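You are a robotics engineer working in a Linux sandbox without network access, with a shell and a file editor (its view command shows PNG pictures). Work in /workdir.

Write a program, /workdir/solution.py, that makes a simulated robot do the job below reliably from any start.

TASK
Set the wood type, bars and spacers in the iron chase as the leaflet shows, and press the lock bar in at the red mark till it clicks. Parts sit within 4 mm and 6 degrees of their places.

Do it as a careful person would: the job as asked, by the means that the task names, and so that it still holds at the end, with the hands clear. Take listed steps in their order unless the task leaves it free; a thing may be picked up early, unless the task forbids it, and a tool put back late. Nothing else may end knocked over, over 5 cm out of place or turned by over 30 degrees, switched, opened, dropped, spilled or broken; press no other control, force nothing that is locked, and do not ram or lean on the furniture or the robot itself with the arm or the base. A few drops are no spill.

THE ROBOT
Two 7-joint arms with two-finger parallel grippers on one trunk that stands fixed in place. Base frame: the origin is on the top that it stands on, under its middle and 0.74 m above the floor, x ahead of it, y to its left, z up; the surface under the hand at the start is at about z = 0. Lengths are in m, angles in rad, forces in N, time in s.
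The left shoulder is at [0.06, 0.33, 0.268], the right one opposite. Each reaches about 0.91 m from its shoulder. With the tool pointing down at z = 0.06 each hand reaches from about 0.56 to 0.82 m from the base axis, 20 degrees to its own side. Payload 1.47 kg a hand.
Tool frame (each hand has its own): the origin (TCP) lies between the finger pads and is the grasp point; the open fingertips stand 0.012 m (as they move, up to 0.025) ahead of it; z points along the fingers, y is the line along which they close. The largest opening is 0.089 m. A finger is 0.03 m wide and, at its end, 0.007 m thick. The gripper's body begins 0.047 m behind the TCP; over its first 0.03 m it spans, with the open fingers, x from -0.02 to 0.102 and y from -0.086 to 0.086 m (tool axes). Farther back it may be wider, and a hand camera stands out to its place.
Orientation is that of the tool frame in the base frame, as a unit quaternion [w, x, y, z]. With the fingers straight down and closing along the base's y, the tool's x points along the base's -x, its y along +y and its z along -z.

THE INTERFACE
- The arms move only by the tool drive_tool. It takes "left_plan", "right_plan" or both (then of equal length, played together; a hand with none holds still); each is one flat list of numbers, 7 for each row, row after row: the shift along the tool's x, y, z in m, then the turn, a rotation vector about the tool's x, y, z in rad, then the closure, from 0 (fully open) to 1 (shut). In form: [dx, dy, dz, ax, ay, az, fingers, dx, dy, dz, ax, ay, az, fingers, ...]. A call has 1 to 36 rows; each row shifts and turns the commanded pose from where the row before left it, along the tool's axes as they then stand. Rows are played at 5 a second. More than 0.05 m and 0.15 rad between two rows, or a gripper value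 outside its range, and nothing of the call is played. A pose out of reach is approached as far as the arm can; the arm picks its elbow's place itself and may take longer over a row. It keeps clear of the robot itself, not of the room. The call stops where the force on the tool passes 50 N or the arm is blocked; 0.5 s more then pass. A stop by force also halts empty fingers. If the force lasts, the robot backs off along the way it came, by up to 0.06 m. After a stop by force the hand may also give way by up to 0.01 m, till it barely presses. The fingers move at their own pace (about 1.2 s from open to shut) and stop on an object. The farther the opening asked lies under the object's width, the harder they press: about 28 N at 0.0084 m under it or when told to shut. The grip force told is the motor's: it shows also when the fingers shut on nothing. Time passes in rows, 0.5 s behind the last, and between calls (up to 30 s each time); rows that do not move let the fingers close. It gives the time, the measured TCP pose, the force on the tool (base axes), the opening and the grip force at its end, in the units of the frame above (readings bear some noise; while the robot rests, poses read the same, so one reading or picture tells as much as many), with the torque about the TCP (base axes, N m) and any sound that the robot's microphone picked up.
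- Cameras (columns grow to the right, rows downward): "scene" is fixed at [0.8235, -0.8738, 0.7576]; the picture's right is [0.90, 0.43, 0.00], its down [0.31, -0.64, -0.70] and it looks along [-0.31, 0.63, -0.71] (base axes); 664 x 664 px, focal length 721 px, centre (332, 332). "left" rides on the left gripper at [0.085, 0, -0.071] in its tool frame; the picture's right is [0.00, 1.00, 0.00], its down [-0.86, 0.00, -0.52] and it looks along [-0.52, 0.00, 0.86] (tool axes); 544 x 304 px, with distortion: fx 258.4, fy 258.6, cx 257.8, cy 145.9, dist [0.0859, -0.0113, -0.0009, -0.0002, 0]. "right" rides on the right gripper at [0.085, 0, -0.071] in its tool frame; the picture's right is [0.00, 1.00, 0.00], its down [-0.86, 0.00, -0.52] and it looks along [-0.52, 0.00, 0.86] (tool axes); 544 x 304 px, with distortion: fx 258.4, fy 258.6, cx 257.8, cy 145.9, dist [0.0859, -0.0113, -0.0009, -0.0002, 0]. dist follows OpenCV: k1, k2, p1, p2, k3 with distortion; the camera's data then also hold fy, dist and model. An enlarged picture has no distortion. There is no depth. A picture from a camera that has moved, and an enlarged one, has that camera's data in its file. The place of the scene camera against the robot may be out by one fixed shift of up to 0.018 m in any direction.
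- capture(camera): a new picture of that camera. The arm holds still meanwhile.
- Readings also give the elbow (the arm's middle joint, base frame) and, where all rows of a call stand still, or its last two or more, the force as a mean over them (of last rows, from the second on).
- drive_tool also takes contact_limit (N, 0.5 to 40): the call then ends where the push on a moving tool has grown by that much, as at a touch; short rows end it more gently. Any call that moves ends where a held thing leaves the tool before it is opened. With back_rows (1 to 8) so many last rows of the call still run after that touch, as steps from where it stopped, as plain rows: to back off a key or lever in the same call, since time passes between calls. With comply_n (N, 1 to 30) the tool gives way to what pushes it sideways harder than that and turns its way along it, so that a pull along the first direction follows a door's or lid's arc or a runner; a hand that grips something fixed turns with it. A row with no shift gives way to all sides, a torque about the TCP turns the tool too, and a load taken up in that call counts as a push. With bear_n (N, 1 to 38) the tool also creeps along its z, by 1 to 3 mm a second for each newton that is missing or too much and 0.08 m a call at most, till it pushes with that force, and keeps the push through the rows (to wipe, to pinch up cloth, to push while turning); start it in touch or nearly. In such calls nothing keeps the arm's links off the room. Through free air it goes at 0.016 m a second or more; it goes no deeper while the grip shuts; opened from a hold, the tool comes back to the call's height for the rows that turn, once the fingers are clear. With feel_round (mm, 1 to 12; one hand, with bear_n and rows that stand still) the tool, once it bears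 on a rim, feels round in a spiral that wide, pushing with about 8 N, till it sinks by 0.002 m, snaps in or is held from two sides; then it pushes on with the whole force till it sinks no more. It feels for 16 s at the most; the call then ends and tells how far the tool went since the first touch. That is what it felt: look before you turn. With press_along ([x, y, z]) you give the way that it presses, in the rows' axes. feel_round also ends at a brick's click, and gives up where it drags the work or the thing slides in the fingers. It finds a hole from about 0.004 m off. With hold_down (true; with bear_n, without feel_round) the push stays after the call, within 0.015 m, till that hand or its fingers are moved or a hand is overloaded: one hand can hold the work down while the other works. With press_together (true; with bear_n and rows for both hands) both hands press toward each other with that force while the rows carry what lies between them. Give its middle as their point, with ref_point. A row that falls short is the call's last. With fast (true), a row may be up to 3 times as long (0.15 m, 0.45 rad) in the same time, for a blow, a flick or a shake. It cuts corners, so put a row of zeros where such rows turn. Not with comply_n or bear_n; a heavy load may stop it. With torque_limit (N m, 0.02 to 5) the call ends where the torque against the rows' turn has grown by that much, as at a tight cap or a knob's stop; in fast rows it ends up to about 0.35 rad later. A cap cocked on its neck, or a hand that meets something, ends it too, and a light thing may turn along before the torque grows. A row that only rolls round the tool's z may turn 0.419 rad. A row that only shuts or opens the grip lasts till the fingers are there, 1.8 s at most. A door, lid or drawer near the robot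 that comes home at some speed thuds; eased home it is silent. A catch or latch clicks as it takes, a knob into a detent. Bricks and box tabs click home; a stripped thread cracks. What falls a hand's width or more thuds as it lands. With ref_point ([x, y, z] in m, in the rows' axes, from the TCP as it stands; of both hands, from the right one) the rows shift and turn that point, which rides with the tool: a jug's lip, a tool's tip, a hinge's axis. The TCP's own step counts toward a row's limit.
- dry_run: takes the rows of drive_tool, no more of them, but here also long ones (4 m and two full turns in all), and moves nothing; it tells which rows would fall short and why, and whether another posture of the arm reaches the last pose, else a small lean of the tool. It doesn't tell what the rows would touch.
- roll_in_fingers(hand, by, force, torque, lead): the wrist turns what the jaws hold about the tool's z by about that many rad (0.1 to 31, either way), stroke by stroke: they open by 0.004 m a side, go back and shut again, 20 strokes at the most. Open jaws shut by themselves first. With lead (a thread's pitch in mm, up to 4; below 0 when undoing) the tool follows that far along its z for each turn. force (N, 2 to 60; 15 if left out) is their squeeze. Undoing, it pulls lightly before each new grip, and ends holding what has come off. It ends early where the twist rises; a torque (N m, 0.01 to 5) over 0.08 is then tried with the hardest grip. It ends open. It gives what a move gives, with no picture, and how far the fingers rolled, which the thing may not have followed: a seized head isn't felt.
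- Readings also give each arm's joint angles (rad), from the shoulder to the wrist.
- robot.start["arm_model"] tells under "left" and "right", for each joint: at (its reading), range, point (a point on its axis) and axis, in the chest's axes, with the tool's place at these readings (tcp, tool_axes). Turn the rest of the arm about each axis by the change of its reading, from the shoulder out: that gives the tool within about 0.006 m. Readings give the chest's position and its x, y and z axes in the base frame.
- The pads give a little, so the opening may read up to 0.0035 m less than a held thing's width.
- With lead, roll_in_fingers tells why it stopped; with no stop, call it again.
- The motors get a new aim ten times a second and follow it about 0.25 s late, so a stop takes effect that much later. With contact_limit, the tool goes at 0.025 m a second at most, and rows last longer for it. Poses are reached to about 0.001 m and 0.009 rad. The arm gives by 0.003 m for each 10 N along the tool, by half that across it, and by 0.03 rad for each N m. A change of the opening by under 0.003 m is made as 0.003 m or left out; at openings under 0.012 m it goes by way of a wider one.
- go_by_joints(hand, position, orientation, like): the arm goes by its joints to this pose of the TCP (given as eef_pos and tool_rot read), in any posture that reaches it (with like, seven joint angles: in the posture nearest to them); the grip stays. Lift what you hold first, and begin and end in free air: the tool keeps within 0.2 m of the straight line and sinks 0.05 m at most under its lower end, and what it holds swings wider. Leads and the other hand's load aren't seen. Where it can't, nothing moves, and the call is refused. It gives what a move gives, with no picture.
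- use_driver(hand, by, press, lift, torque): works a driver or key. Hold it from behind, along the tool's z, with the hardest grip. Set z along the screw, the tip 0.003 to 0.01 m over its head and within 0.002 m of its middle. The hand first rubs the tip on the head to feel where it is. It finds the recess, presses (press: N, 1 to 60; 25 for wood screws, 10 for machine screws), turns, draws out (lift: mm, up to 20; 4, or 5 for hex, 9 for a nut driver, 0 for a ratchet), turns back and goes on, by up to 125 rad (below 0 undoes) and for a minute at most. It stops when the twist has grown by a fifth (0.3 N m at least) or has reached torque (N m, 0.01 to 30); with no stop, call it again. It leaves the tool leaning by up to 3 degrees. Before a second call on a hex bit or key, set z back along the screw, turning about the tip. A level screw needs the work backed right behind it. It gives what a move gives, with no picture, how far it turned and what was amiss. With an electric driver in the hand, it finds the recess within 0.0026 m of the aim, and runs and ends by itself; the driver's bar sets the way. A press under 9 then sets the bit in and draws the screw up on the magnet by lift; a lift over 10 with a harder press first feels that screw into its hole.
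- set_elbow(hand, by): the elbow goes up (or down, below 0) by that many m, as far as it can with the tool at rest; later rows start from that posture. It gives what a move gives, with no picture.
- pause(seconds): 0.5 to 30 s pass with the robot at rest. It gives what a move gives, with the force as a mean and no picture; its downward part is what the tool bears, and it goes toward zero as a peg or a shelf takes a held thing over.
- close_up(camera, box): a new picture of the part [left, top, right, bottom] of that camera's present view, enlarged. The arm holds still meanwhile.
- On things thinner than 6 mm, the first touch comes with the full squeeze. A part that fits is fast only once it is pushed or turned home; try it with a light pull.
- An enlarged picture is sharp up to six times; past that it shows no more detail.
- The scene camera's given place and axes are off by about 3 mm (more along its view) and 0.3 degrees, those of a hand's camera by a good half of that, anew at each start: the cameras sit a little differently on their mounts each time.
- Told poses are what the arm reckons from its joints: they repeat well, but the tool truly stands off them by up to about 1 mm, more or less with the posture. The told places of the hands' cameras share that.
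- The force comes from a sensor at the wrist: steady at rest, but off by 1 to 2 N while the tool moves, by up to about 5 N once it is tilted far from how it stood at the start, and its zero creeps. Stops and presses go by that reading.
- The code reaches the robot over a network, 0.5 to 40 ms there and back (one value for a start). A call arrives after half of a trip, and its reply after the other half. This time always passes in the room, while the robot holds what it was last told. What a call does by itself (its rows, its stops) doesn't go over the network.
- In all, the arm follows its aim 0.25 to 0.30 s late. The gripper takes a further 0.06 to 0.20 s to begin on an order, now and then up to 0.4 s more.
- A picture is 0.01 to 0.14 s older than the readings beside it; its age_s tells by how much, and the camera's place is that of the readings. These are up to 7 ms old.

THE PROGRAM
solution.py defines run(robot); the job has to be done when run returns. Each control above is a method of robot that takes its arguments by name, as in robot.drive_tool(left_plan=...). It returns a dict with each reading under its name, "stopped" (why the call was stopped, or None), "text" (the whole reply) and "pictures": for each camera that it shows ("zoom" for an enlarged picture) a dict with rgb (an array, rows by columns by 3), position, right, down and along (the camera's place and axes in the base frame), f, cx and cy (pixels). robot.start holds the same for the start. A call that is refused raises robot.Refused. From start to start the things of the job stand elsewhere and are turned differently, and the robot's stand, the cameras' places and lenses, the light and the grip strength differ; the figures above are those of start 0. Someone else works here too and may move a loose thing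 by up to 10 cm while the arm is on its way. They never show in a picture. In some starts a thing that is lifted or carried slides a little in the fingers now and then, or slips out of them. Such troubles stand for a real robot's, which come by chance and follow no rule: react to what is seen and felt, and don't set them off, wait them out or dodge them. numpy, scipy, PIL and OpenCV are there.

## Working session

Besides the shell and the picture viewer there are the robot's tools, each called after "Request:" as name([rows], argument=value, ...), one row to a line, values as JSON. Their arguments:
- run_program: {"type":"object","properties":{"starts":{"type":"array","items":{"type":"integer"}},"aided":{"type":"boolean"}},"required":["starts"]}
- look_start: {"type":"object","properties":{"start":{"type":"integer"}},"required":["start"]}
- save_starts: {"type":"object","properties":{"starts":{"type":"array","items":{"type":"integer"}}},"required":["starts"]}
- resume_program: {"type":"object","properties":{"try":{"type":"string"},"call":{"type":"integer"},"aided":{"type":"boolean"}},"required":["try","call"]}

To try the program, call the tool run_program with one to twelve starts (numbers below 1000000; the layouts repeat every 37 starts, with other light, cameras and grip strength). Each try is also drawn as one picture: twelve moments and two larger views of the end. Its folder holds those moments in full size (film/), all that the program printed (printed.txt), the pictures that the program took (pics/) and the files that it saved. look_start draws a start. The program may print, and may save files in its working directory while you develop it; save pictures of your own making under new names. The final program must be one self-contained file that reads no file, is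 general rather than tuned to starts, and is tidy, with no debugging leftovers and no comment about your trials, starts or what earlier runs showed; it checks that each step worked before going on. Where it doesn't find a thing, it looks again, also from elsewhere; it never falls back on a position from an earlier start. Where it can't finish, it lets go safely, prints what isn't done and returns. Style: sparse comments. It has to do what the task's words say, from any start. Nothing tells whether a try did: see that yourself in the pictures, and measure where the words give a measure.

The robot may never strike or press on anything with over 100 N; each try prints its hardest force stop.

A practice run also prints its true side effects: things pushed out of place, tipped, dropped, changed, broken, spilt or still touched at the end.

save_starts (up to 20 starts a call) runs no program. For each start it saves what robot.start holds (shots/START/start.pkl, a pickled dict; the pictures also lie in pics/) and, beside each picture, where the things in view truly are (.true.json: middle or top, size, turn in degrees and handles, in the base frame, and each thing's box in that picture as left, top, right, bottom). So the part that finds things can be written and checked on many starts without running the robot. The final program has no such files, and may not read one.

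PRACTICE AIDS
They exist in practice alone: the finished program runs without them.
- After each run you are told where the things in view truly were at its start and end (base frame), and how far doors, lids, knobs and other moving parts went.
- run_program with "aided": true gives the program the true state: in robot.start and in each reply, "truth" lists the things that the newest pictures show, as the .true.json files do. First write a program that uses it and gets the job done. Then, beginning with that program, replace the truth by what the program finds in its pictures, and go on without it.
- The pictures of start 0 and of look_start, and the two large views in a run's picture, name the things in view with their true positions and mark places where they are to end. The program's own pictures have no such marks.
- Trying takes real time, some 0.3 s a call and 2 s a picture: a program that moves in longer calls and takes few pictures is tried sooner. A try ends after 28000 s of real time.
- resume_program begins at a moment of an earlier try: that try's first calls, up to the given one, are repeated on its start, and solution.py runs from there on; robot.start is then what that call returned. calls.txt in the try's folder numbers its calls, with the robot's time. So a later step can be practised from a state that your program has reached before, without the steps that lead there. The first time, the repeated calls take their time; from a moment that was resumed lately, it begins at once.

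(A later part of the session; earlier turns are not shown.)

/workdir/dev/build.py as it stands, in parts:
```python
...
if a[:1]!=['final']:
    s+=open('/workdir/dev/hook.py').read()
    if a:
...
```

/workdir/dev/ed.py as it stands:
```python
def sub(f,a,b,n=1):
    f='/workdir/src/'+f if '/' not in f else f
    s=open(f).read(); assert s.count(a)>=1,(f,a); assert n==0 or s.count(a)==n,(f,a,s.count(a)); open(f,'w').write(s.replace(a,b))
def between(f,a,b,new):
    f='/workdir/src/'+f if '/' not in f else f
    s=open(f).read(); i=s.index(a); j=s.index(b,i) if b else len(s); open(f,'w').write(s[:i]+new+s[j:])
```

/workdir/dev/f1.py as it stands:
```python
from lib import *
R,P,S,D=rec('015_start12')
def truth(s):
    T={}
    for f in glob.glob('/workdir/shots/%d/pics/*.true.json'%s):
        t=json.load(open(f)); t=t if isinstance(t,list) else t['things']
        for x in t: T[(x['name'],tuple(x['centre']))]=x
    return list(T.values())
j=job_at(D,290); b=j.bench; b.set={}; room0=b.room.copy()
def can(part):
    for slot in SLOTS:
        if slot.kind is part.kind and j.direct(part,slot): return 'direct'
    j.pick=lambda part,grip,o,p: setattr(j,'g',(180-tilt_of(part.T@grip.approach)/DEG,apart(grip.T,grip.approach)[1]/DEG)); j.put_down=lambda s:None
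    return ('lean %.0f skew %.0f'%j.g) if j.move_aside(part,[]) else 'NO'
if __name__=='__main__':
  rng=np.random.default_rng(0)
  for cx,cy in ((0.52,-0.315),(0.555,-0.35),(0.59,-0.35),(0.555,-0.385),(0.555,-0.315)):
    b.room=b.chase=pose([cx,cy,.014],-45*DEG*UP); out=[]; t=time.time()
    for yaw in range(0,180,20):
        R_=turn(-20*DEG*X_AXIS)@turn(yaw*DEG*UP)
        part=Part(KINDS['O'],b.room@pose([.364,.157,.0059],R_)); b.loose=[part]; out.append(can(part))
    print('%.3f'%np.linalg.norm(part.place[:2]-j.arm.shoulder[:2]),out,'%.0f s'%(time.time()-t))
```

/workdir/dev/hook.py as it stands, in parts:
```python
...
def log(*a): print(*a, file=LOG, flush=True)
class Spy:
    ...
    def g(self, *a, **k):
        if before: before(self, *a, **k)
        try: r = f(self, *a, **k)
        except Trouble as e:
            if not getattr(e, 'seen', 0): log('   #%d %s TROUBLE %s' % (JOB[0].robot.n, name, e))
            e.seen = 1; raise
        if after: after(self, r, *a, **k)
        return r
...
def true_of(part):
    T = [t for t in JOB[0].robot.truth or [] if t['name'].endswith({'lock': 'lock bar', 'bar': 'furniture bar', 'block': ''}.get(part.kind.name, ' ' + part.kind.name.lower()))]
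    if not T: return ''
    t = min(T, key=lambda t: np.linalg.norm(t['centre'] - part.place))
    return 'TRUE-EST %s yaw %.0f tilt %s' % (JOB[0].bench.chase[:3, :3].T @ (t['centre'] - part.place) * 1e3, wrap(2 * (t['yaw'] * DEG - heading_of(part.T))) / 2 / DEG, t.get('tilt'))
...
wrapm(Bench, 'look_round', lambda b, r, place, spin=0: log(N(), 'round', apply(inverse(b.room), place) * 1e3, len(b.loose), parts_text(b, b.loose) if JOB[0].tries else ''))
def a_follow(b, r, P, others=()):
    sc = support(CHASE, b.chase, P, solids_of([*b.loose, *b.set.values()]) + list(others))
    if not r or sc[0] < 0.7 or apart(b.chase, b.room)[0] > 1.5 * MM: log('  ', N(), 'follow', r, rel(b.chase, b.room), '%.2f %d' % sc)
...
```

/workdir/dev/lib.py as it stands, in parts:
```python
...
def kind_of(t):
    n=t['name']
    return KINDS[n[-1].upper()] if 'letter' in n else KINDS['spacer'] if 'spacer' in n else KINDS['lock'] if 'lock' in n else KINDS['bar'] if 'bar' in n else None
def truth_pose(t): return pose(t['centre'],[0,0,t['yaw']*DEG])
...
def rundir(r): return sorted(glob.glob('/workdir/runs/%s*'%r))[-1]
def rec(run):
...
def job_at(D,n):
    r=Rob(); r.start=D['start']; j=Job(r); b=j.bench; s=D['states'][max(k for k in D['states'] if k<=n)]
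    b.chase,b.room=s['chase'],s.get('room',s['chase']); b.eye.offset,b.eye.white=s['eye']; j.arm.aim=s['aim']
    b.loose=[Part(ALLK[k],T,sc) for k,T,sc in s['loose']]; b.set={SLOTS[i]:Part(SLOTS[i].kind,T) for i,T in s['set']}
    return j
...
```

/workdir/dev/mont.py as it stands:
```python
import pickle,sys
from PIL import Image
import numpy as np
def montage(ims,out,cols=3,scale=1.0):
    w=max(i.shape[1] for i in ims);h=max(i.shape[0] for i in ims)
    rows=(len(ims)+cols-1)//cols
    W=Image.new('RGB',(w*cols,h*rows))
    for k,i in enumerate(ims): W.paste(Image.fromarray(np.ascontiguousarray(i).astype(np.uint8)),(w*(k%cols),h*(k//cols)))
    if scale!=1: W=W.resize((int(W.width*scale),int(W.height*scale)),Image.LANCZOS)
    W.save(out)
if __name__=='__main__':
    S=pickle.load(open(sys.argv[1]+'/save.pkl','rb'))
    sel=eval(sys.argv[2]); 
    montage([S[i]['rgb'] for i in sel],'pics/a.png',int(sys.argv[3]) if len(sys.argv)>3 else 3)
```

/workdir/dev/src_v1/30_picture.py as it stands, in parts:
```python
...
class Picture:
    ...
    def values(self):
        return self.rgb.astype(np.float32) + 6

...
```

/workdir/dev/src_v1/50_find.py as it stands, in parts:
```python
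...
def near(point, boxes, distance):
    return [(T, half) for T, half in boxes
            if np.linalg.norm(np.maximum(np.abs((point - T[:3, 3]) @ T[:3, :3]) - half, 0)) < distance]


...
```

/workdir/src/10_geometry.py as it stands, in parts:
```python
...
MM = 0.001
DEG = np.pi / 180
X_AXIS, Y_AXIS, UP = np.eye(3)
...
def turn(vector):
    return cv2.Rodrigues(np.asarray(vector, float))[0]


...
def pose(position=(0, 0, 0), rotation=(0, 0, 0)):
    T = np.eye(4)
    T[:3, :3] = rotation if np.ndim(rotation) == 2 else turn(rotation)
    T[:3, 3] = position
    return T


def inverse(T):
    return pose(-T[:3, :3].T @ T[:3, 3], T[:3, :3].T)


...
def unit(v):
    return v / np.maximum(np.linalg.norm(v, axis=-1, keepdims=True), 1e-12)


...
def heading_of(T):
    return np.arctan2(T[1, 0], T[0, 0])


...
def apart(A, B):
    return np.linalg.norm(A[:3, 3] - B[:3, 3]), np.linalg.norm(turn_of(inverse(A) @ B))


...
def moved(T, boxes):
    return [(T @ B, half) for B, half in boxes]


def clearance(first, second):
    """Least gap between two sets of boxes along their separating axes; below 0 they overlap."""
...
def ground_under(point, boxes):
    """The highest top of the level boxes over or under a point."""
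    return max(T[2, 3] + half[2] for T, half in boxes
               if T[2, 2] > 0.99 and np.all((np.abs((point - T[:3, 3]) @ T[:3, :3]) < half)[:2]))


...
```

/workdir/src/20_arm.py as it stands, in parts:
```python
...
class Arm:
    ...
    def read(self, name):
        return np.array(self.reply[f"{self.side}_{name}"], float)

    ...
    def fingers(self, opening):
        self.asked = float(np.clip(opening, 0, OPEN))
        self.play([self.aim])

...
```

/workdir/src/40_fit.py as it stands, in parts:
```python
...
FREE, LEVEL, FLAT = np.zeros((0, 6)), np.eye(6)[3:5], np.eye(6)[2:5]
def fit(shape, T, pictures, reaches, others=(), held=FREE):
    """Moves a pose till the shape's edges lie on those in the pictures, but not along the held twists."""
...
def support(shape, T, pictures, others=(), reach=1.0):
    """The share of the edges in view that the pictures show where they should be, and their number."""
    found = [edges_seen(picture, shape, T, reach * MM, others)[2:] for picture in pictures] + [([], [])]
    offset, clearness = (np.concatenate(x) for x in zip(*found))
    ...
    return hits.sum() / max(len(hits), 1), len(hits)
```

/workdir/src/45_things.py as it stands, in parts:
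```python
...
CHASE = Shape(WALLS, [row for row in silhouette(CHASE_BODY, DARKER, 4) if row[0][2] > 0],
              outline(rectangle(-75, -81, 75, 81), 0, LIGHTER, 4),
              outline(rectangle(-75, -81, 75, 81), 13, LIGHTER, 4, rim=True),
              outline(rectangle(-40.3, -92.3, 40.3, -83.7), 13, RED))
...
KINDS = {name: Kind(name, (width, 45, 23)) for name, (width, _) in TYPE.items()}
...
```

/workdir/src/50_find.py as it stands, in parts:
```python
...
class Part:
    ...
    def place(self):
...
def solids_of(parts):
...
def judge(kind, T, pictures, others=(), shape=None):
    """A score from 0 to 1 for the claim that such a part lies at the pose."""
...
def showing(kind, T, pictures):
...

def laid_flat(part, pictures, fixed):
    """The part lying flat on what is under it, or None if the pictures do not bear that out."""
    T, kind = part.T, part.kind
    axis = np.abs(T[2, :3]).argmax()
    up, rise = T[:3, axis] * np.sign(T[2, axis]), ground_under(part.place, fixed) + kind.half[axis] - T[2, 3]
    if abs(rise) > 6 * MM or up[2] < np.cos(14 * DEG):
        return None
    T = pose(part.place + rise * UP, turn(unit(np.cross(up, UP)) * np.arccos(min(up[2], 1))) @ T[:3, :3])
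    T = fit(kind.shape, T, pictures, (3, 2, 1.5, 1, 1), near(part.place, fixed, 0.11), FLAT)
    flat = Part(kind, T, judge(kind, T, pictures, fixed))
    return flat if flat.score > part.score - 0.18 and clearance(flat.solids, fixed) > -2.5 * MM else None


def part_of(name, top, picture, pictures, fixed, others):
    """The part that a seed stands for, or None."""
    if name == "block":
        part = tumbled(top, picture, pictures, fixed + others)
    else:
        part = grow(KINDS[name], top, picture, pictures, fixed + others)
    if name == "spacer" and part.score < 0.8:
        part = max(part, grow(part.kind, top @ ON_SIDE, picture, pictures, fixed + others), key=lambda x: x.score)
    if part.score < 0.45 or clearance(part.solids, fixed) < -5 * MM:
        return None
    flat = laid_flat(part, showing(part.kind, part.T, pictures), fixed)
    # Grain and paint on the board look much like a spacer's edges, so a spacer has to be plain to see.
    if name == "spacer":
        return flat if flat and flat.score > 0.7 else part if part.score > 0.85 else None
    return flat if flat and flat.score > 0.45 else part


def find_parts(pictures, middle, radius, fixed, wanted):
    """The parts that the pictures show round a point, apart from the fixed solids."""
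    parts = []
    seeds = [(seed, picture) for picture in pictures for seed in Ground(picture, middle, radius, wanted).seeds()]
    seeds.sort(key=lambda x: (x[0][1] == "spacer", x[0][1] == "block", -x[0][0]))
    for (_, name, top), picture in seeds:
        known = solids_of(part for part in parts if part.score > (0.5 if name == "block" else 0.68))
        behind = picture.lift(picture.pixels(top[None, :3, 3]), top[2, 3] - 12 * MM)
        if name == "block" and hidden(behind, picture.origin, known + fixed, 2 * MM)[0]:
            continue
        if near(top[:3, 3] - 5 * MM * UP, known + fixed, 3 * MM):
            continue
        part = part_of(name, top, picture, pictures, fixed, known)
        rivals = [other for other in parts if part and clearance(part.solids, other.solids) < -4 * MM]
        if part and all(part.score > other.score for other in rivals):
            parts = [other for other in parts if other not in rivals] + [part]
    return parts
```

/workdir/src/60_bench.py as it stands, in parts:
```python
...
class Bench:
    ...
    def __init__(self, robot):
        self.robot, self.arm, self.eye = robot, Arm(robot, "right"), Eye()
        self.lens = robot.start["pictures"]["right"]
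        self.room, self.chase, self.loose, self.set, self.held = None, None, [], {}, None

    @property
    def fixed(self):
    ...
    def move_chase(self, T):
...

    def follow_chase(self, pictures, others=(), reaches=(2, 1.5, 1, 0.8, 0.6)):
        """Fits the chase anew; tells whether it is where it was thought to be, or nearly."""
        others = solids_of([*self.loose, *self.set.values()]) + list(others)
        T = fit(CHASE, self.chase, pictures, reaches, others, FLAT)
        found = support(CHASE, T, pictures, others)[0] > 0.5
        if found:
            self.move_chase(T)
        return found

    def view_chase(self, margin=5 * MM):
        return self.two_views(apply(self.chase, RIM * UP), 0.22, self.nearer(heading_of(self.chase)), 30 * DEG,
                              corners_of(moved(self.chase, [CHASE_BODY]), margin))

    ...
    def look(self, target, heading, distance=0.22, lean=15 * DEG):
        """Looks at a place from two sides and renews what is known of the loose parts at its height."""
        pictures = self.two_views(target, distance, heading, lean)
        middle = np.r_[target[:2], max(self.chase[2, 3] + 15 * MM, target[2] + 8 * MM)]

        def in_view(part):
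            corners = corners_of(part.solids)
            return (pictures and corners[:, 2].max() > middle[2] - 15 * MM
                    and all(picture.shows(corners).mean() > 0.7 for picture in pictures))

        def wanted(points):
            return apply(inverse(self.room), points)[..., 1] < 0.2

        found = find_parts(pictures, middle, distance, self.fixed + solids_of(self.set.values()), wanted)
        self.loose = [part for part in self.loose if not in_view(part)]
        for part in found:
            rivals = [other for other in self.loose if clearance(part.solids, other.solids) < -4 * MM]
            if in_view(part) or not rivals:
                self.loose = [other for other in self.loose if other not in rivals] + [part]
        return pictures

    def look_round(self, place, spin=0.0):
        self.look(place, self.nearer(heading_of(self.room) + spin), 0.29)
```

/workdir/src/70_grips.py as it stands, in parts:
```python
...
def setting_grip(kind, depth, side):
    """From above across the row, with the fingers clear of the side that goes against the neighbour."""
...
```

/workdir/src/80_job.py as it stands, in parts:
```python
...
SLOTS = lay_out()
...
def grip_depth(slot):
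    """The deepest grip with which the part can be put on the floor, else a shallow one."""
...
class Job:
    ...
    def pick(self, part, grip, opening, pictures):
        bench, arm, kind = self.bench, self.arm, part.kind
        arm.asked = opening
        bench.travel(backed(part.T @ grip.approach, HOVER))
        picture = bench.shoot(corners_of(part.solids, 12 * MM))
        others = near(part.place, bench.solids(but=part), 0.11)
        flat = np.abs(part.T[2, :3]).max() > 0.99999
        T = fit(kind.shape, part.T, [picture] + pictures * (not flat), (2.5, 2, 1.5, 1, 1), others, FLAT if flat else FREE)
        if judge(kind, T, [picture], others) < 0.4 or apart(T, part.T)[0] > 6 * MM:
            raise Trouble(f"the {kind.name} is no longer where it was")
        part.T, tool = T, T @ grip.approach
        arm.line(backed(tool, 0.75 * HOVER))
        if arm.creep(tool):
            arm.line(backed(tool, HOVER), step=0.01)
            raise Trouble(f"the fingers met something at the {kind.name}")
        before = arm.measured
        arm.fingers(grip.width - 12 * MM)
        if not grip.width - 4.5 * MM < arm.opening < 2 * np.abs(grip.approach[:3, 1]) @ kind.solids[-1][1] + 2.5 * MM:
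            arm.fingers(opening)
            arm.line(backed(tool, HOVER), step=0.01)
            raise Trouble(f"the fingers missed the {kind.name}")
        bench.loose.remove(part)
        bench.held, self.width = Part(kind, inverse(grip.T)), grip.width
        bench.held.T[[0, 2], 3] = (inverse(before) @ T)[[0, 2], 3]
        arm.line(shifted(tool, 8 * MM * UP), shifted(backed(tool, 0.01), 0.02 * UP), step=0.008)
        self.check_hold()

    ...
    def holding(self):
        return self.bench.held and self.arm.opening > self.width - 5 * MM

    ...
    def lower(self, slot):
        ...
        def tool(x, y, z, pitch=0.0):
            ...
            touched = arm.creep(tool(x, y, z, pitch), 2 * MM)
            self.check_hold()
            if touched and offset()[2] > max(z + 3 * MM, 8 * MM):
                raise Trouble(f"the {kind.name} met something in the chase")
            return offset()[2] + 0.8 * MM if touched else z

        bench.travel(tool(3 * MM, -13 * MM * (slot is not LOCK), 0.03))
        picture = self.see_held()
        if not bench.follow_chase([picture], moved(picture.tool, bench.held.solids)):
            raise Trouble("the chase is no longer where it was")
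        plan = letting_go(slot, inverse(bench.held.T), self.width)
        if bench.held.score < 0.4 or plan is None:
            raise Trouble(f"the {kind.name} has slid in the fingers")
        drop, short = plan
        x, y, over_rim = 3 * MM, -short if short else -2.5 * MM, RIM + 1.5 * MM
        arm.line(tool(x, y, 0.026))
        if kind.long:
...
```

```bash
cd /workdir/dev; python3 - <<'EOF'
from ed import *
f='80_job.py'
between(f,'        if not grip.width - 4.5 * MM < arm.opening','            arm.fingers(opening)','''        askew = not np.array_equal(grip.approach, grip.T)
        least, most = (2 * kind.half.min(), np.linalg.norm(kind.size[:2])) if askew else (grip.width, grip.width)
        if not max(least - 4.5 * MM, arm.asked + 5 * MM) < arm.opening < most + 2.5 * MM:
''')
sub(f,'return self.bench.held and self.arm.opening > self.width - 5 * MM','return self.bench.held and self.arm.opening > self.width - 7 * MM')
sub(f,'''        askew = not np.array_equal(grip.approach, grip.T)
        least, most = (2 * kind.half.min(), np.linalg.norm(kind.size[:2])) if askew else (grip.width, grip.width)
        if not max(least - 4.5 * MM, arm.asked + 5 * MM) < arm.opening < most + 2.5 * MM:
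''','''        widest = grip.width if np.allclose(grip.approach, grip.T) else np.linalg.norm(kind.size[:2])
        if not grip.width - 5 * MM < arm.opening < widest + 2.5 * MM:
''')
EOF
cat > f3.py <<'EOF'
from f1 import *
for (cx,cy),(u,v,z,tilt) in (((0.555,-0.315),(.364,.135,.0065,0)),((0.54,-0.315),(.364,.157,.0059,20)),((0.53,-0.385),(.375,.12,.0065,0)),((0.52,-0.35),(.41,.10,-.0025,0))):
    b.room=b.chase=pose([cx,cy,.014],-45*DEG*UP); out=[]; t=time.time()
    for yaw in range(0,180,15):
        part=Part(KINDS['O'],b.room@pose([u,v,z],turn(-tilt*DEG*X_AXIS)@turn(yaw*DEG*UP))); b.loose=[part]; out.append(can(part).replace('lean ','').replace(' skew ','/'))
    print('%.3f'%np.linalg.norm(part.place[:2]-j.arm.shoulder[:2]),out,'%.0f s'%(time.time()-t))
for s in range(20):
    T=[t for t in truth(s) if kind_of(t)]; 
    bars=[t for t in T if t['name']=='furniture bar']
    right=max(bars,key=lambda t:t['centre'][0]); c=np.array(right['centre'])-turn(-45*DEG*UP)@[.23,-.037,0]
    b.room=b.chase=pose([*c[:2],.014],-45*DEG*UP)
    b.loose=[Part(kind_of(t),truth_pose(t)) for t in T]; b.loose=[p for i,p in enumerate(b.loose) if all(np.linalg.norm(p.place-q.place)>.01 for q in b.loose[:i])]
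    res=[(p.kind.name,can(p)) for p,t in zip(b.loose,T) if t['tilt']<3]
    print(s,c[:2],[r for r in res if r[1]!='direct'])
EOF
python3 f3.py
```

```text
0.861 ['54/0', '44/0', '36/0', '36/0', '44/0', '44/15', '54/0', '36/0', '36/0', '36/0', '44/0', '54/0'] 5 s
0.859 ['40/30', '43/45', '38/30', '38/0', '37/0', '39/15', '40/30', '39/45', '47/0', '38/0', '31/0', '39/15'] 8 s
0.853 ['44/0', '36/0', '36/0', '36/0', '44/0', '44/15', '36/0', '36/0', '36/0', '36/0', '44/0', '44/15'] 4 s
0.855 ['44/0', '36/0', '44/0', '36/0', '44/0', '44/15', '44/0', '44/0', '36/0', '44/0', '44/0', '44/15'] 5 s
0 [ 0.52 -0.31] [('O', 'lean 15 skew 0'), ('E', 'lean 0 skew 0'), ('N', 'lean 15 skew 0')]
1 [ 0.56 -0.35] [('O', 'lean 30 skew 0'), ('N', 'lean 30 skew 0'), ('D', 'lean 15 skew 0')]
2 [ 0.53 -0.38] [('O', 'lean 15 skew 0'), ('N', 'lean 15 skew 0'), ('D', 'lean 0 skew 0')]
3 [ 0.52 -0.31] [('O', 'lean 30 skew 0'), ('N', 'lean 0 skew 0')]
4 [ 0.52 -0.31] [('O', 'lean 15 skew 0'), ('U', 'lean 0 skew 0')]
5 [ 0.52 -0.31] [('O', 'lean 15 skew 0'), ('N', 'lean 15 skew 0')]
6 [ 0.52 -0.31] [('O', 'lean 30 skew 0'), ('N', 'lean 15 skew 0'), ('spacer', 'lean 0 skew 0'), ('S', 'lean 0 skew 0')]
7 [ 0.5  -0.28] [('P', 'lean 0 skew 30'), ('spacer', 'lean 0 skew 0'), ('S', 'lean 0 skew 0'), ('U', 'lean 0 skew 0'), ('I', 'lean 0 skew 0')]
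8 [ 0.52 -0.31] [('U', 'lean 0 skew 0')]
9 [ 0.52 -0.39] [('spacer', 'lean 0 skew 0'), ('O', 'lean 15 skew 0'), ('N', 'lean 15 skew 0')]
10 [ 0.48 -0.35] [('O', 'lean 15 skew 0')]
11 [ 0.52 -0.39] [('bar', 'lean 0 skew 0'), ('O', 'lean 30 skew 0'), ('N', 'lean 15 skew 0')]
12 [ 0.52 -0.31] [('N', 'lean 15 skew 0')]
13 [ 0.52 -0.31] [('O', 'lean 30 skew 0'), ('N', 'lean 30 skew 0')]
14 [ 0.52 -0.31] [('O', 'lean 30 skew 0'), ('N', 'lean 15 skew 0')]
15 [ 0.52 -0.31] [('O', 'lean 30 skew 0'), ('N', 'lean 15 skew 0'), ('spacer', 'lean 0 skew 0')]
16 [ 0.48 -0.35] [('O', 'lean 30 skew 0'), ('N', 'lean 15 skew 0'), ('spacer', 'lean 0 skew 0'), ('bar', 'lean 15 skew 0')]
17 [ 0.59 -0.39] [('O', 'lean 36 skew 0'), ('P', 'lean 0 skew 0'), ('N', 'lean 30 skew 0'), ('D', 'lean 15 skew 0')]
18 [ 0.52 -0.39] [('O', 'lean 15 skew 0'), ('N', 'lean 15 skew 0'), ('bar', 'lean 15 skew 0')]
19 [ 0.52 -0.39] [('O', 'lean 30 skew 0'), ('P', 'lean 0 skew 0'), ('N', 'lean 15 skew 0'), ('S', 'lean 0 skew 0')]
```

```bash
cd /workdir/dev; cat > c5.py <<'EOF'
from lib import *
import re
for run in ('015_start0','015_start16','015_start8'):
    R,P,S,D=rec(run); L=open(rundir(run)+'/log.txt').read(); out=[]; ins=[]
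    c0=S[min(S)]['room']
    for n in [int(x) for x in re.findall(r'#(\d+) held \[',L)]:
        j=job_at(D,n); b=j.bench; p=P[n]
        slot=next(s for s in SLOTS if s not in b.set); g=setting_grip(slot.kind,grip_depth(slot),1 if (p.tool[:3,0]@b.chase[:3,0])>0 else -1)
        others=solids_of(b.set.values())+moved(p.tool@inverse(g.T),slot.kind.solids)
        T=fit(CHASE,b.chase,[p],(2,1.5,1,.8,.6),others,FLAT); E=inverse(c0)@T; E0=inverse(c0)@b.chase
        out.append('%s%.1f,%.1f,%.1f/%.2f'%('+' if (p.tool[:3,0]@b.chase[:3,0])>0 else '-',*E[:2,3]*1e3,heading_of(E)/DEG,support(CHASE,T,[p],others)[0])); ins.append('%.1f,%.1f,%.1f'%(*E0[:2,3]*1e3,heading_of(E0)/DEG))
    print(run,c0[:3,3]*1e3,heading_of(c0)/DEG); print(' held',' '.join(out)); print(' insp',' '.join(ins))
EOF
python3 c5.py
```

```text
015_start0 [ 518.98 -315.03   13.42] -45.01555905640849
 held +0.1,-0.8,0.3/0.68 -0.9,-1.2,-0.6/0.73 +-0.7,-0.2,-0.0/0.81 +-1.2,-0.1,0.3/0.79 +0.3,-0.3,0.2/0.80 --0.2,-0.3,0.2/0.76 +0.4,-0.5,0.1/0.78 +0.4,-0.3,0.1/0.73 +-0.1,-0.2,0.2/0.80 +0.5,-0.1,-0.3/0.94 +0.7,0.1,-0.0/0.92 +0.4,0.1,-0.0/0.90 +-0.1,-0.2,0.5/0.80 --0.6,0.1,0.1/0.87 +-1.1,-0.2,0.4/0.58 +0.4,0.1,-0.0/0.80 +0.3,0.1,-0.0/0.78 +-0.7,0.6,-0.2/0.81
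 insp 0.0,0.0,0.0 0.6,-0.3,-0.0 -0.1,-0.4,-0.1 0.1,-0.1,-0.0 0.5,-0.0,-0.1 0.7,-0.2,-0.0 -0.1,-0.2,-0.1 0.8,-0.3,-0.0 0.4,-0.3,-0.0 0.2,-0.3,-0.0 0.6,-0.5,0.0 0.5,-0.3,0.0 0.2,-0.1,0.0 0.5,-0.3,0.0 -0.2,-0.1,-0.0 0.4,-0.3,-0.1 0.4,-0.4,-0.0 0.2,-0.3,0.0
015_start16 [ 484.29 -350.03   14.02] -44.99510297206678
 held +-0.1,-0.6,0.2/0.75 -0.0,-0.4,-0.2/0.75 +-0.1,-0.5,-0.1/0.79 +0.3,-0.5,0.1/0.82 +-0.0,-0.4,0.1/0.82 +0.0,-0.4,0.1/0.80 +0.2,-0.5,0.0/0.75 +-0.7,-0.3,0.2/0.85 +0.1,-0.2,-0.3/0.96 +0.2,-0.0,-0.1/0.93 -0.2,-0.2,-0.3/0.83 +-0.1,-0.2,0.1/0.84 +-0.3,-0.1,0.2/0.77 --0.3,-0.1,0.3/0.94 +-0.1,0.0,-0.0/0.84 +0.1,0.0,-0.1/0.85
 insp 0.0,0.0,0.0 -0.1,-0.1,-0.1 -0.2,0.0,-0.0 0.1,-0.4,-0.0 0.1,-0.3,-0.0 0.1,-0.1,-0.0 0.2,-0.2,-0.0 -0.0,-0.4,-0.0 0.0,-0.3,0.0 0.1,-0.1,-0.0 0.0,0.1,0.0 -0.1,0.1,-0.0 -0.2,-0.3,-0.0 -0.1,-0.3,-0.0 -0.1,0.0,0.0 -0.0,-0.2,-0.0
015_start8 [ 520.25 -314.52   14.52] -45.00946555965719
 held +-0.4,-0.3,0.1/0.76 +-0.4,-0.3,-0.2/0.73 +-0.3,-0.2,-0.1/0.79 -0.3,-0.1,-0.4/0.79 +-0.0,-0.2,0.1/0.82 -0.4,0.0,-0.0/0.81 +-0.3,-0.1,0.2/0.74 +-0.2,0.1,0.2/0.85 +-0.1,-0.1,-0.4/0.93 +0.1,0.2,-0.2/0.90 +0.3,0.2,-0.1/0.91 --0.6,0.2,-0.1/0.93 --0.2,-0.0,0.2/0.92 --0.2,0.0,0.2/0.98 +-0.9,-0.1,0.5/0.75 +-0.1,0.4,-0.1/0.80 +-1.0,0.2,-0.4/0.82
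 insp 0.0,0.0,-0.0 -0.3,0.1,0.0 -0.2,0.2,0.0 -0.2,0.2,-0.0 -0.0,-0.2,0.0 0.0,0.2,-0.0 -0.3,-0.3,-0.0 -0.2,-0.3,-0.0 -0.2,-0.2,-0.0 -0.0,0.2,0.0 -0.1,0.1,0.0 -0.1,0.1,0.1 -0.1,-0.0,0.0 -0.1,-0.3,-0.0 0.1,-0.3,-0.1 -0.3,0.1,0.0 -0.1,0.0,0.0
```

```bash
cd /workdir/dev; python3 - <<'EOF'
from ed import *
f='60_bench.py'
between(f,'    def follow_chase','    def view_chase','''    def shows_chase(self, pictures, T, others=()):
        return support(CHASE, T, pictures, solids_of(self.set.values()) + list(others), 1.5)[0] > 0.45

    def follow_chase(self, pictures):
        """Fits the chase anew; tells whether it is where it was thought to be, or nearly."""
        T = fit(CHASE, self.chase, pictures, (2, 1.5, 1, 0.8, 0.6), solids_of(self.set.values()), FLAT)
        found = self.shows_chase(pictures, T)
        if found:
            self.move_chase(T)
        return found

''')
sub(f,'self.held = None, None, [], {}, None\n','self.held = None, None, [], {}, None\n        self.misses = []\n')
sub(f,'''        for part in found:
            rivals''','''        for part in found:
            if part.score < 0.8 and sum(np.linalg.norm(part.place - miss) < 0.015 for miss in self.misses) > 1:
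                continue
            rivals''')
sub(f,'''                self.loose = [other for other in self.loose if other not in rivals] + [part]
''','''                self.loose = [other for other in self.loose if other not in rivals] + [part]
        spacers = sorted((part for part in self.loose if part.kind.name == "spacer"), key=lambda part: -part.score)
        to_set = SPACERS - sum(part.kind.name == "spacer" for part in self.set.values())
        self.loose = [part for part in self.loose if part not in spacers[to_set:]]
''')
sub(f,'SIGHT =','SPACERS = 2\nSIGHT =')
f='80_job.py'
sub(f,'if not bench.follow_chase([picture], moved(picture.tool, bench.held.solids)):','if not bench.shows_chase([picture], bench.chase, moved(picture.tool, bench.held.solids)):')
sub(f,'''        if judge(kind, T, [picture], others) < 0.4 or apart(T, part.T)[0] > 6 * MM:
''','''        bench.misses.append(part.place)
        if judge(kind, T, [picture], others) < 0.4 or apart(T, part.T)[0] > 6 * MM:
''')
sub(f,'''        bench.loose.remove(part)
        bench.held, self.width''','''        bench.misses.pop()
        bench.loose.remove(part)
        bench.held, self.width''')
f='50_find.py'
between(f,'def laid_flat','def part_of','''def laid_flat(part, picture, pictures, fixed):
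    """The part lying flat on what is under it, or None if the pictures do not bear that out."""
    T, kind, ray = part.T, part.kind, unit(part.place - picture.origin)
    axis = np.abs(T[2, :3]).argmax()
    up, rise = T[:3, axis] * np.sign(T[2, axis]), ground_under(part.place, fixed) + kind.half[axis] - T[2, 3]
    if abs(rise) > (6 if len(pictures) > 1 else 20) * MM or up[2] < np.cos(14 * DEG):
        return None
    T = pose(part.place + ray * rise / ray[2], turn(unit(np.cross(up, UP)) * np.arccos(min(up[2], 1))) @ T[:3, :3])
    T = fit(kind.shape, T, pictures, (3, 2, 1.5, 1, 1), near(part.place, fixed, 0.11), FLAT)
    flat = Part(kind, T, judge(kind, T, pictures, fixed))
    return flat if flat.score > max(part.score - 0.18, 0.45) and clearance(flat.solids, fixed) > -2.5 * MM else None


''')
between(f,'    flat = laid_flat(part, showing','def find_parts','''    flat = laid_flat(part, picture, showing(part.kind, part.T, pictures), fixed)
    borne = clearance(part.solids, [solid for solid in fixed if solid[0][2, 2] > 0.99] + others) < 5 * MM
    # Grain and paint on the board look much like a spacer's edges, so a spacer has to be plain to see.
    if name == "spacer":
        return flat if flat and flat.score > 0.7 else part if borne and part.score > 0.85 else None
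    return flat or (part if borne else None)


''')
sub('/workdir/dev/hook.py','def a_follow(b, r, P, others=()):','def a_follow(b, r, P):')
sub('/workdir/dev/hook.py','solids_of([*b.loose, *b.set.values()]) + list(others))','solids_of(b.set.values()))')
EOF
python3 t6.py | grep -v "min 0"; ./build.py
```

```text
1718 linesTraceback (most recent call last):
  File "/workdir/dev/t6.py", line 12, in <module>
    parts=find_parts(V,apply(C,[0,0,.015]),0.5,moved(C,FIXED),lambda x:apply(inverse(C),x)[...,1]<0.2)
                                                       ^^^^^
NameError: name 'FIXED' is not defined
```

```bash
cd /workdir; ls; ls dev src; wc -l src/*.py solution.py
```

```text
__pycache__
dev
pics
runs
shots
solution.py
src
start0
stats.py
dev:
b1.py
base0.py
build.py
c1.py
c2.py
c3.py
c4.py
c5.py
cal.pkl
cal2.pkl
cal3.pkl
ch1.py
col.pkl
col.py
d1.py
d2.py
d3.py
d4.py
e1.py
e2.py
e3.py
e4.py
e5.py
e6.py
e7.py
ed.py
f1.py
f2.py
f3.py
f4.py
fit0.pkl
fit0.py
fits.pkl
g1.py
g2.py
h1.py
h2.py
h3.py
h4.py
hook.py
leaf.py
lib.py
mont.py
o.png
r1.py
rect1.py
show.py
show2.py
src_v1
t1.py
t2.py
t3.py
t4.py
t5.py
t6.py
t7.py
t8.py
t9.py

src:
10_geometry.py
20_arm.py
30_picture.py
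40_fit.py
45_things.py
50_find.py
60_bench.py
70_grips.py
80_job.py
   130 src/10_geometry.py
   168 src/20_arm.py
    88 src/30_picture.py
   128 src/40_fit.py
    92 src/45_things.py
   259 src/50_find.py
   198 src/60_bench.py
    65 src/70_grips.py
   488 src/80_job.py
  1718 solution.py
  3334 total
```

```bash
cd /workdir; cat src/10_geometry.py src/20_arm.py src/30_picture.py
```

```text
"""Sets the OPEN STUDIO forme in the chase and presses the lock bar in."""
import re
from collections import Counter
from contextlib import suppress
from functools import cached_property, lru_cache
from itertools import product

import cv2
import numpy as np
from scipy import ndimage
from scipy.spatial.transform import Rotation

MM = 0.001
DEG = np.pi / 180
X_AXIS, Y_AXIS, UP = np.eye(3)
CORNERS = np.array(list(product((-1, 1), repeat=3)))


class Trouble(Exception):
    """A step did not work."""


class Hopeless(Exception):
    """The job cannot be finished."""


# ---------------------------------------------------------------- geometry

def turn(vector):
    return cv2.Rodrigues(np.asarray(vector, float))[0]


def turn_of(matrix):
    return Rotation.from_matrix(matrix[:3, :3]).as_rotvec()


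def pose(position=(0, 0, 0), rotation=(0, 0, 0)):
    T = np.eye(4)
    T[:3, :3] = rotation if np.ndim(rotation) == 2 else turn(rotation)
    T[:3, 3] = position
    return T


def inverse(T):
    return pose(-T[:3, :3].T @ T[:3, 3], T[:3, :3].T)


def apply(T, points):
    return np.asarray(points, float) @ T[:3, :3].T + T[:3, 3]


def shifted(T, by):
    return pose(T[:3, 3] + by, T[:3, :3])


def unit(v):
    return v / np.maximum(np.linalg.norm(v, axis=-1, keepdims=True), 1e-12)


def wrap(angle):
    return (angle + np.pi) % (2 * np.pi) - np.pi


def heading_of(T):
    return np.arctan2(T[1, 0], T[0, 0])


def tilt_of(T):
    return np.arccos(np.clip(T[2, 2], -1, 1))


def apart(A, B):
    return np.linalg.norm(A[:3, 3] - B[:3, 3]), np.linalg.norm(turn_of(inverse(A) @ B))


def pointing_down(heading, lean=0.0):
    """Tool axes with x along the heading and the fingers leaning that way."""
    return turn([0, 0, heading]) @ np.diag([1.0, -1.0, -1.0]) @ turn([0, lean, 0])


def box(low, high):
    """A box is (pose of its middle, half sizes); the corners are given in mm."""
    low, high = np.array(low) * MM, np.array(high) * MM
    return pose((low + high) / 2), np.abs(high - low) / 2


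def moved(T, boxes):
    return [(T @ B, half) for B, half in boxes]


def clearance(first, second):
    """Least gap between two sets of boxes along their separating axes; below 0 they overlap."""
    if not first or not second:
        return np.inf
    B, b = np.array([T for T, _ in second]), np.array([h for _, h in second])
    theirs = B[:, :3, :3].transpose(0, 2, 1)
    least = np.inf
    for A, a in first:
        ours = np.broadcast_to(A[:3, :3].T, theirs.shape)
        mixed = np.cross(ours[:, :, None], theirs[:, None]).reshape(-1, 9, 3)
        mixed = np.where(np.linalg.norm(mixed, axis=2, keepdims=True) > 0.05, unit(mixed), ours[:, :1])
        axes = np.concatenate([ours, theirs, mixed], 1)
        gap = (np.abs(np.einsum("nij,nj->ni", axes, B[:, :3, 3] - A[:3, 3])) - np.abs(axes @ A[:3, :3]) @ a
               - np.einsum("nij,nj->ni", np.abs(axes @ B[:, :3, :3]), b))
        least = min(least, gap.max(1).min())
    return least


def near(point, boxes, distance):
    return [(T, half) for T, half in boxes
            if np.linalg.norm(np.maximum(np.abs((point - T[:3, 3]) @ T[:3, :3]) - half, 0)) < distance]


def ground_under(point, boxes):
    """The highest top of the level boxes over or under a point."""
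    return max(T[2, 3] + half[2] for T, half in boxes
               if T[2, 2] > 0.99 and np.all((np.abs((point - T[:3, 3]) @ T[:3, :3]) < half)[:2]))


def hidden(points, eye, boxes, grow=0.0):
    """Which of the points the boxes hide from the eye."""
    result = np.zeros(len(points), bool)
    for T, half in boxes:
        start = (points - T[:3, 3]) @ T[:3, :3]
        way = (eye - points) @ T[:3, :3] + 1e-12
        a, b = (-half - grow - start) / way, (half + grow - start) / way
        enter, leave = np.minimum(a, b).max(1), np.maximum(a, b).min(1)
        result |= (enter < leave) & (leave > 0) & (enter < 1)
    return result


# ---------------------------------------------------------------- the arm

OPEN = 0.089
FINGER_HALF_WIDTH = 15.5 * MM
FINGER_THIN, FINGER_THICK, FINGER_STEP = 7 * MM, 14 * MM, 8.4 * MM
CAMERA_MOUNT = pose([0.085, 0, -0.071], turn([0, -0.5432, 0]) @ turn(np.pi / 2 * UP))


def tip_ahead(opening):
    """How far the fingertips stand ahead of the TCP; they swing on 55 mm links."""
    return np.sqrt(0.055 ** 2 - (opening / 2 - 0.0089) ** 2) - 0.03


def finger_boxes(opening):
    y, z, x = opening / 2 / MM, tip_ahead(opening) / MM, FINGER_HALF_WIDTH / MM
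    steps = ((FINGER_THIN / MM, 0, 10), (FINGER_THICK / MM, FINGER_STEP / MM, 50), (24, 42, 62), (42, 58, 100))
    return [box([-x, side * y, z - back], [x, side * (y + thick), z - front])
            for side in (-1, 1) for thick, front, back in steps]


def hand_boxes(opening):
    return finger_boxes(opening) + [box([-40, -60, -260], [45, 60, -55]), box([0, -20, -110], [104, 20, -47])]


class Arm:
    """Moves one hand and keeps track of the pose that it was last told."""

    def __init__(self, robot, side):
        self.robot, self.side, self.reply = robot, side, robot.start
        model = robot.start["arm_model"][side]
        chest = pose(robot.start["chest position"], np.array(robot.start["chest axes"]).T)
        self.zero, self.limits = np.array(model["at"]), np.array(model["range"])
        self.points, self.axes = apply(chest, model["point"]), np.array(model["axis"]) @ chest[:3, :3].T
        self.tool = chest @ pose(model["tcp"], np.array(model["tool_axes"]).T)
        self.shoulder = self.points[0]
        self.aim, self.asked, self.clicks = self.measured, self.opening, 0

    def read(self, name):
        return np.array(self.reply[f"{self.side}_{name}"], float)

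    @property
    def measured(self):
        return pose(self.read("eef_pos"), Rotation.from_quat(np.roll(self.read("tool_rot"), -1)).as_matrix())

    @property
    def opening(self):
        return float(self.read("grip_width"))

    def azimuth(self, point):
        return np.arctan2(point[1] - self.shoulder[1], point[0] - self.shoulder[0])

    def forward(self, q):
        T, points, axes = np.eye(4), [], []
        for point, axis, angle in zip(self.points, self.axes, q - self.zero):
            points.append(apply(T, point))
            axes.append(T[:3, :3] @ axis)
            R = turn(axis * angle)
            T = T @ pose(point - R @ point, R)
        return T @ self.tool, np.array(points), np.array(axes)

    def posture(self, T):
        """Joint angles for a tool pose with the elbow up, or None if they are not comfortable."""
        back = T[:3, 3] - 0.247 * T[:3, 2] - self.shoulder
        wrist = back - 0.076 * unit(back - (back @ T[:3, 2]) * T[:3, 2])
        if not 0.12 < np.linalg.norm(wrist) < 0.655:
            return None
        azimuth = np.arctan2(back[1], back[0])
        q = np.array([azimuth, 0.4, 0, 1.7, 0, 1.0, wrap(azimuth - self.twist_and_lean(T)[0])])
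        free = [0, 1, 3, 4, 5, 6]
        for _ in range(30):
            now, points, axes = self.forward(q)
            error = np.r_[T[:3, 3] - now[:3, 3], 0.3 * cv2.Rodrigues(T[:3, :3] @ now[:3, :3].T)[0].ravel()]
            if np.linalg.norm(error) < 0.0005:
                margin = np.array([0.2, 0.2, 0.2, 0.06, 0.2, 0.2, 0.2])
                inside = np.all((q > self.limits[:, 0] + margin) & (q < self.limits[:, 1] - margin))
                return q if inside and q[3] > 0.5 and abs(q[4]) < 1.7 else None
            J = np.hstack([np.cross(axes, now[:3, 3] - points), 0.3 * axes])[free].T
            step = J.T @ np.linalg.solve(J @ J.T + 1e-5 * np.eye(6), error)
            q[free] += step * min(1, 0.5 / np.abs(step).max())
        return None

    @staticmethod
    def twist_and_lean(T):
        """Splits an orientation into a heading and the lean (a rotation vector) that follows it."""
        axis = np.cross(-UP, T[:3, 2])
        lean = unit(axis) * np.arccos(np.clip(-T[2, 2], -1, 1))
        return heading_of(turn(-lean) @ T[:3, :3]), lean

    def winding(self, T, q):
        """How far the wrist is wound at a pose, given joint angles near it."""
        near = 0.0 if q is None else q[6]
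        return near + wrap(self.azimuth(T[:3, 3]) - self.twist_and_lean(T)[0] - near)

    def way(self, start, goal, step, wind=False):
        """Poses along a straight line; with wind the wrist turns the way that its range allows."""
        (h0, lean0), (h1, lean1) = self.twist_and_lean(start), self.twist_and_lean(goal)
        spin = wrap(h1 - h0)
        if wind:
            swing = self.azimuth(goal[:3, 3]) - self.azimuth(start[:3, 3])
            spin = swing - self.winding(goal, self.posture(goal)) + self.winding(start, self.read("joint angles"))
        way = goal[:3, 3] - start[:3, 3]
        count = int(np.ceil(max(np.linalg.norm(way) / step, (abs(spin) + np.linalg.norm(lean1 - lean0)) / 0.13, 1)))
        return [pose(start[:3, 3] + t * way, turn(lean0 + t * (lean1 - lean0)) @ pointing_down(h0 + t * spin))
                for t in np.arange(1, count + 1) / count]

    def play(self, poses, **options):
        """Drives through the poses; tells whether a call was stopped."""
        closure = float(np.clip(1 - self.asked / OPEN, 0, 1))
        while poses:
            poses = self.way(self.aim, poses[0], 0.045) + poses[1:]
            chunk, poses, plan = poses[:36], poses[36:], []
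            for before, after in zip([self.aim] + chunk, chunk):
                row = inverse(before) @ after
                plan += [*row[:3, 3], *turn_of(row), closure]
            self.reply = self.robot.drive_tool(**{f"{self.side}_plan": [float(x) for x in plan]}, **options)
            stopped = bool(self.reply["stopped"])
            self.clicks += bool(re.search(r"heard:.*(snap|click)", self.reply["text"]))
            self.settle(chunk[-1], stopped)
            if stopped:
                return True
        return False

    def settle(self, told, stopped):
        # The arm scatters round its aim, so single readings correct the aim only in part.
        now = self.measured
        distance, angle = apart(told, now)
        shift = 1.0 if stopped or distance > 1.5 * MM else 0.3
        twist = 1.0 if angle > 0.011 else 0.3
        self.aim = pose(told[:3, 3] + shift * (now[:3, 3] - told[:3, 3]),
                        told[:3, :3] @ turn(twist * turn_of(inverse(told) @ now)))

    def line(self, *goals, step=0.04, **options):
        poses = [self.aim]
        for goal in goals:
            poses += self.way(poses[-1], goal, step)
        return self.play(poses[1:], **options)

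    def creep(self, goal, step=3 * MM, limit=4.0):
        """A straight move that ends at a touch; tells whether there was one."""
        return self.line(goal, step=step, contact_limit=limit)

    def arrive(self, goal):
        """Makes up for what a move in free air fell short."""
        for _ in range(3):
            distance, angle = apart(self.measured, goal)
            if distance < 1.5 * MM and angle < 0.7 * DEG:
                return
            self.line(goal, goal, step=0.01)
        if distance > 4 * MM or angle > 2 * DEG:
            raise Trouble("the arm does not reach its aim")

    def fingers(self, opening):
        self.asked = float(np.clip(opening, 0, OPEN))
        self.play([self.aim])

    def straighten(self):
        """Brings the elbow back up when it has drifted; the hand must be well clear of everything."""
        goal, q = self.aim, self.posture(self.aim)
        if q is None or np.abs(q - self.read("joint angles")).max() < 0.8:
            return
        try:
            self.reply = self.robot.go_by_joints(
                hand=self.side, position=goal[:3, 3].tolist(), like=q.tolist(),
                orientation=np.roll(Rotation.from_matrix(goal[:3, :3]).as_quat(), 1).tolist())
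        except self.robot.Refused:
            return
        self.settle(goal, bool(self.reply["stopped"]))

# ---------------------------------------------------------------- pictures

class Eye:
    """What is learnt about the hand camera: how it sits on its mount, and how it shows the bare table."""

    def __init__(self):
        self.offset, self.white = np.eye(4), np.zeros(3, np.float32)

    def balance(self, picture):
        logs = np.log(cv2.GaussianBlur(picture.values, (0, 0), 1.5))[picture.free > 0]
        bright = logs[logs.mean(1) >= np.median(logs.mean(1))]
        warmth = bright[:, 0] - bright[:, 2]
        self.white = np.median(bright[warmth <= np.median(warmth)], 0)


def ramp(x, none, full):
    return np.clip((x - none) / (full - none), 0, 1)


def sample(layer, pixels):
    if pixels.ndim == 2:
        return sample(layer, pixels[None])[0]
    return cv2.remap(layer, pixels.astype(np.float32), None, cv2.INTER_LINEAR, borderMode=cv2.BORDER_REPLICATE)


class Picture:
    def __init__(self, shot, eye, tcp, opening, masked=True):
        axes = Rotation.from_matrix(np.column_stack([shot["right"], shot["down"], shot["along"]])).as_matrix()
        self.tool = pose(tcp, axes @ CAMERA_MOUNT[:3, :3].T)
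        self.f, self.middle = shot["f"], np.array([shot["cx"], shot["cy"]]) - 0.5
        self.rgb, self.eye, self.opening = np.asarray(shot["rgb"], np.uint8), eye, opening
        self.fingers = moved(self.tool, finger_boxes(opening)) if masked else []

    @property
    def camera(self):
        return self.tool @ CAMERA_MOUNT @ self.eye.offset

    @property
    def origin(self):
        return self.camera[:3, 3]

    def pixels(self, points):
        seen = apply(inverse(self.camera), points)
        return self.middle + self.f * seen[..., :2] / np.maximum(seen[..., 2:], 0.01)

    def lift(self, pixels, height):
        """Where the rays of the pixels meet a level plane."""
        rays = np.c_[(pixels - self.middle) / self.f, np.ones(len(pixels))] @ self.camera[:3, :3].T
        return self.origin + rays * (height - self.origin[2]) / np.minimum(rays[:, 2:], -0.05)

    def shows(self, points):
        pixels = self.pixels(points)
        inside = np.all((pixels > 1) & (pixels < np.array(self.rgb.shape[1::-1]) - 2), -1)
        return inside & (self.read(self.free, points) > 0.99)

    def read(self, layer, points):
        return sample(layer, self.pixels(points))

    @cached_property
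    def free(self):
        """1 where the fingers do not cover the picture."""
        free = np.ones(self.rgb.shape[:2], np.float32)
        for T, half in self.fingers:
            corners = self.pixels(apply(T, CORNERS * (half + 1.5 * MM)))
            cv2.fillConvexPoly(free, cv2.convexHull(np.clip(corners, -20000, 20000).astype(np.int32)), 0)
        return free

    @cached_property
    def values(self):
        return self.rgb.astype(np.float32) + 6

    @cached_property
    def layers(self):
        """How much each pixel looks like each material."""
        logs = np.log(cv2.GaussianBlur(self.values, (0, 0), 0.6)) - self.eye.white
        light, red, yellow = logs.mean(2), logs[..., 0] - logs[..., 1], logs[..., 1] - logs[..., 2]
        grey = ramp(red, 0.21, 0.13) * ramp(yellow, 0.24, 0.13)
        pale = ramp(yellow, 0.08, 0.16) * ramp(red, 0.28, 0.2) * ramp(yellow - red, 0, 0.05) * ramp(light, -1.35, -1.1)
        return {
            "ink": grey * ramp(light, -0.65, -1.0),
            "iron": grey * ramp(light, -0.5, -0.8),
            "amber": ramp(red, 0.16, 0.23) * ramp(yellow, 0.28, 0.4) * ramp(yellow - red, -0.02, 0.08),
            "brown": (ramp(light, -0.55, -0.8) * ramp(red, 0.11, 0.17) * ramp(yellow - red, 0.16, 0.07)
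                      * ramp(red - yellow, 0.35, 0.25)),
            "red": ramp(red - yellow, 0.22, 0.4),
            "pale": pale,
            "sheen": light + 0.4 * ramp(yellow, 0.05, 0.18)}
```

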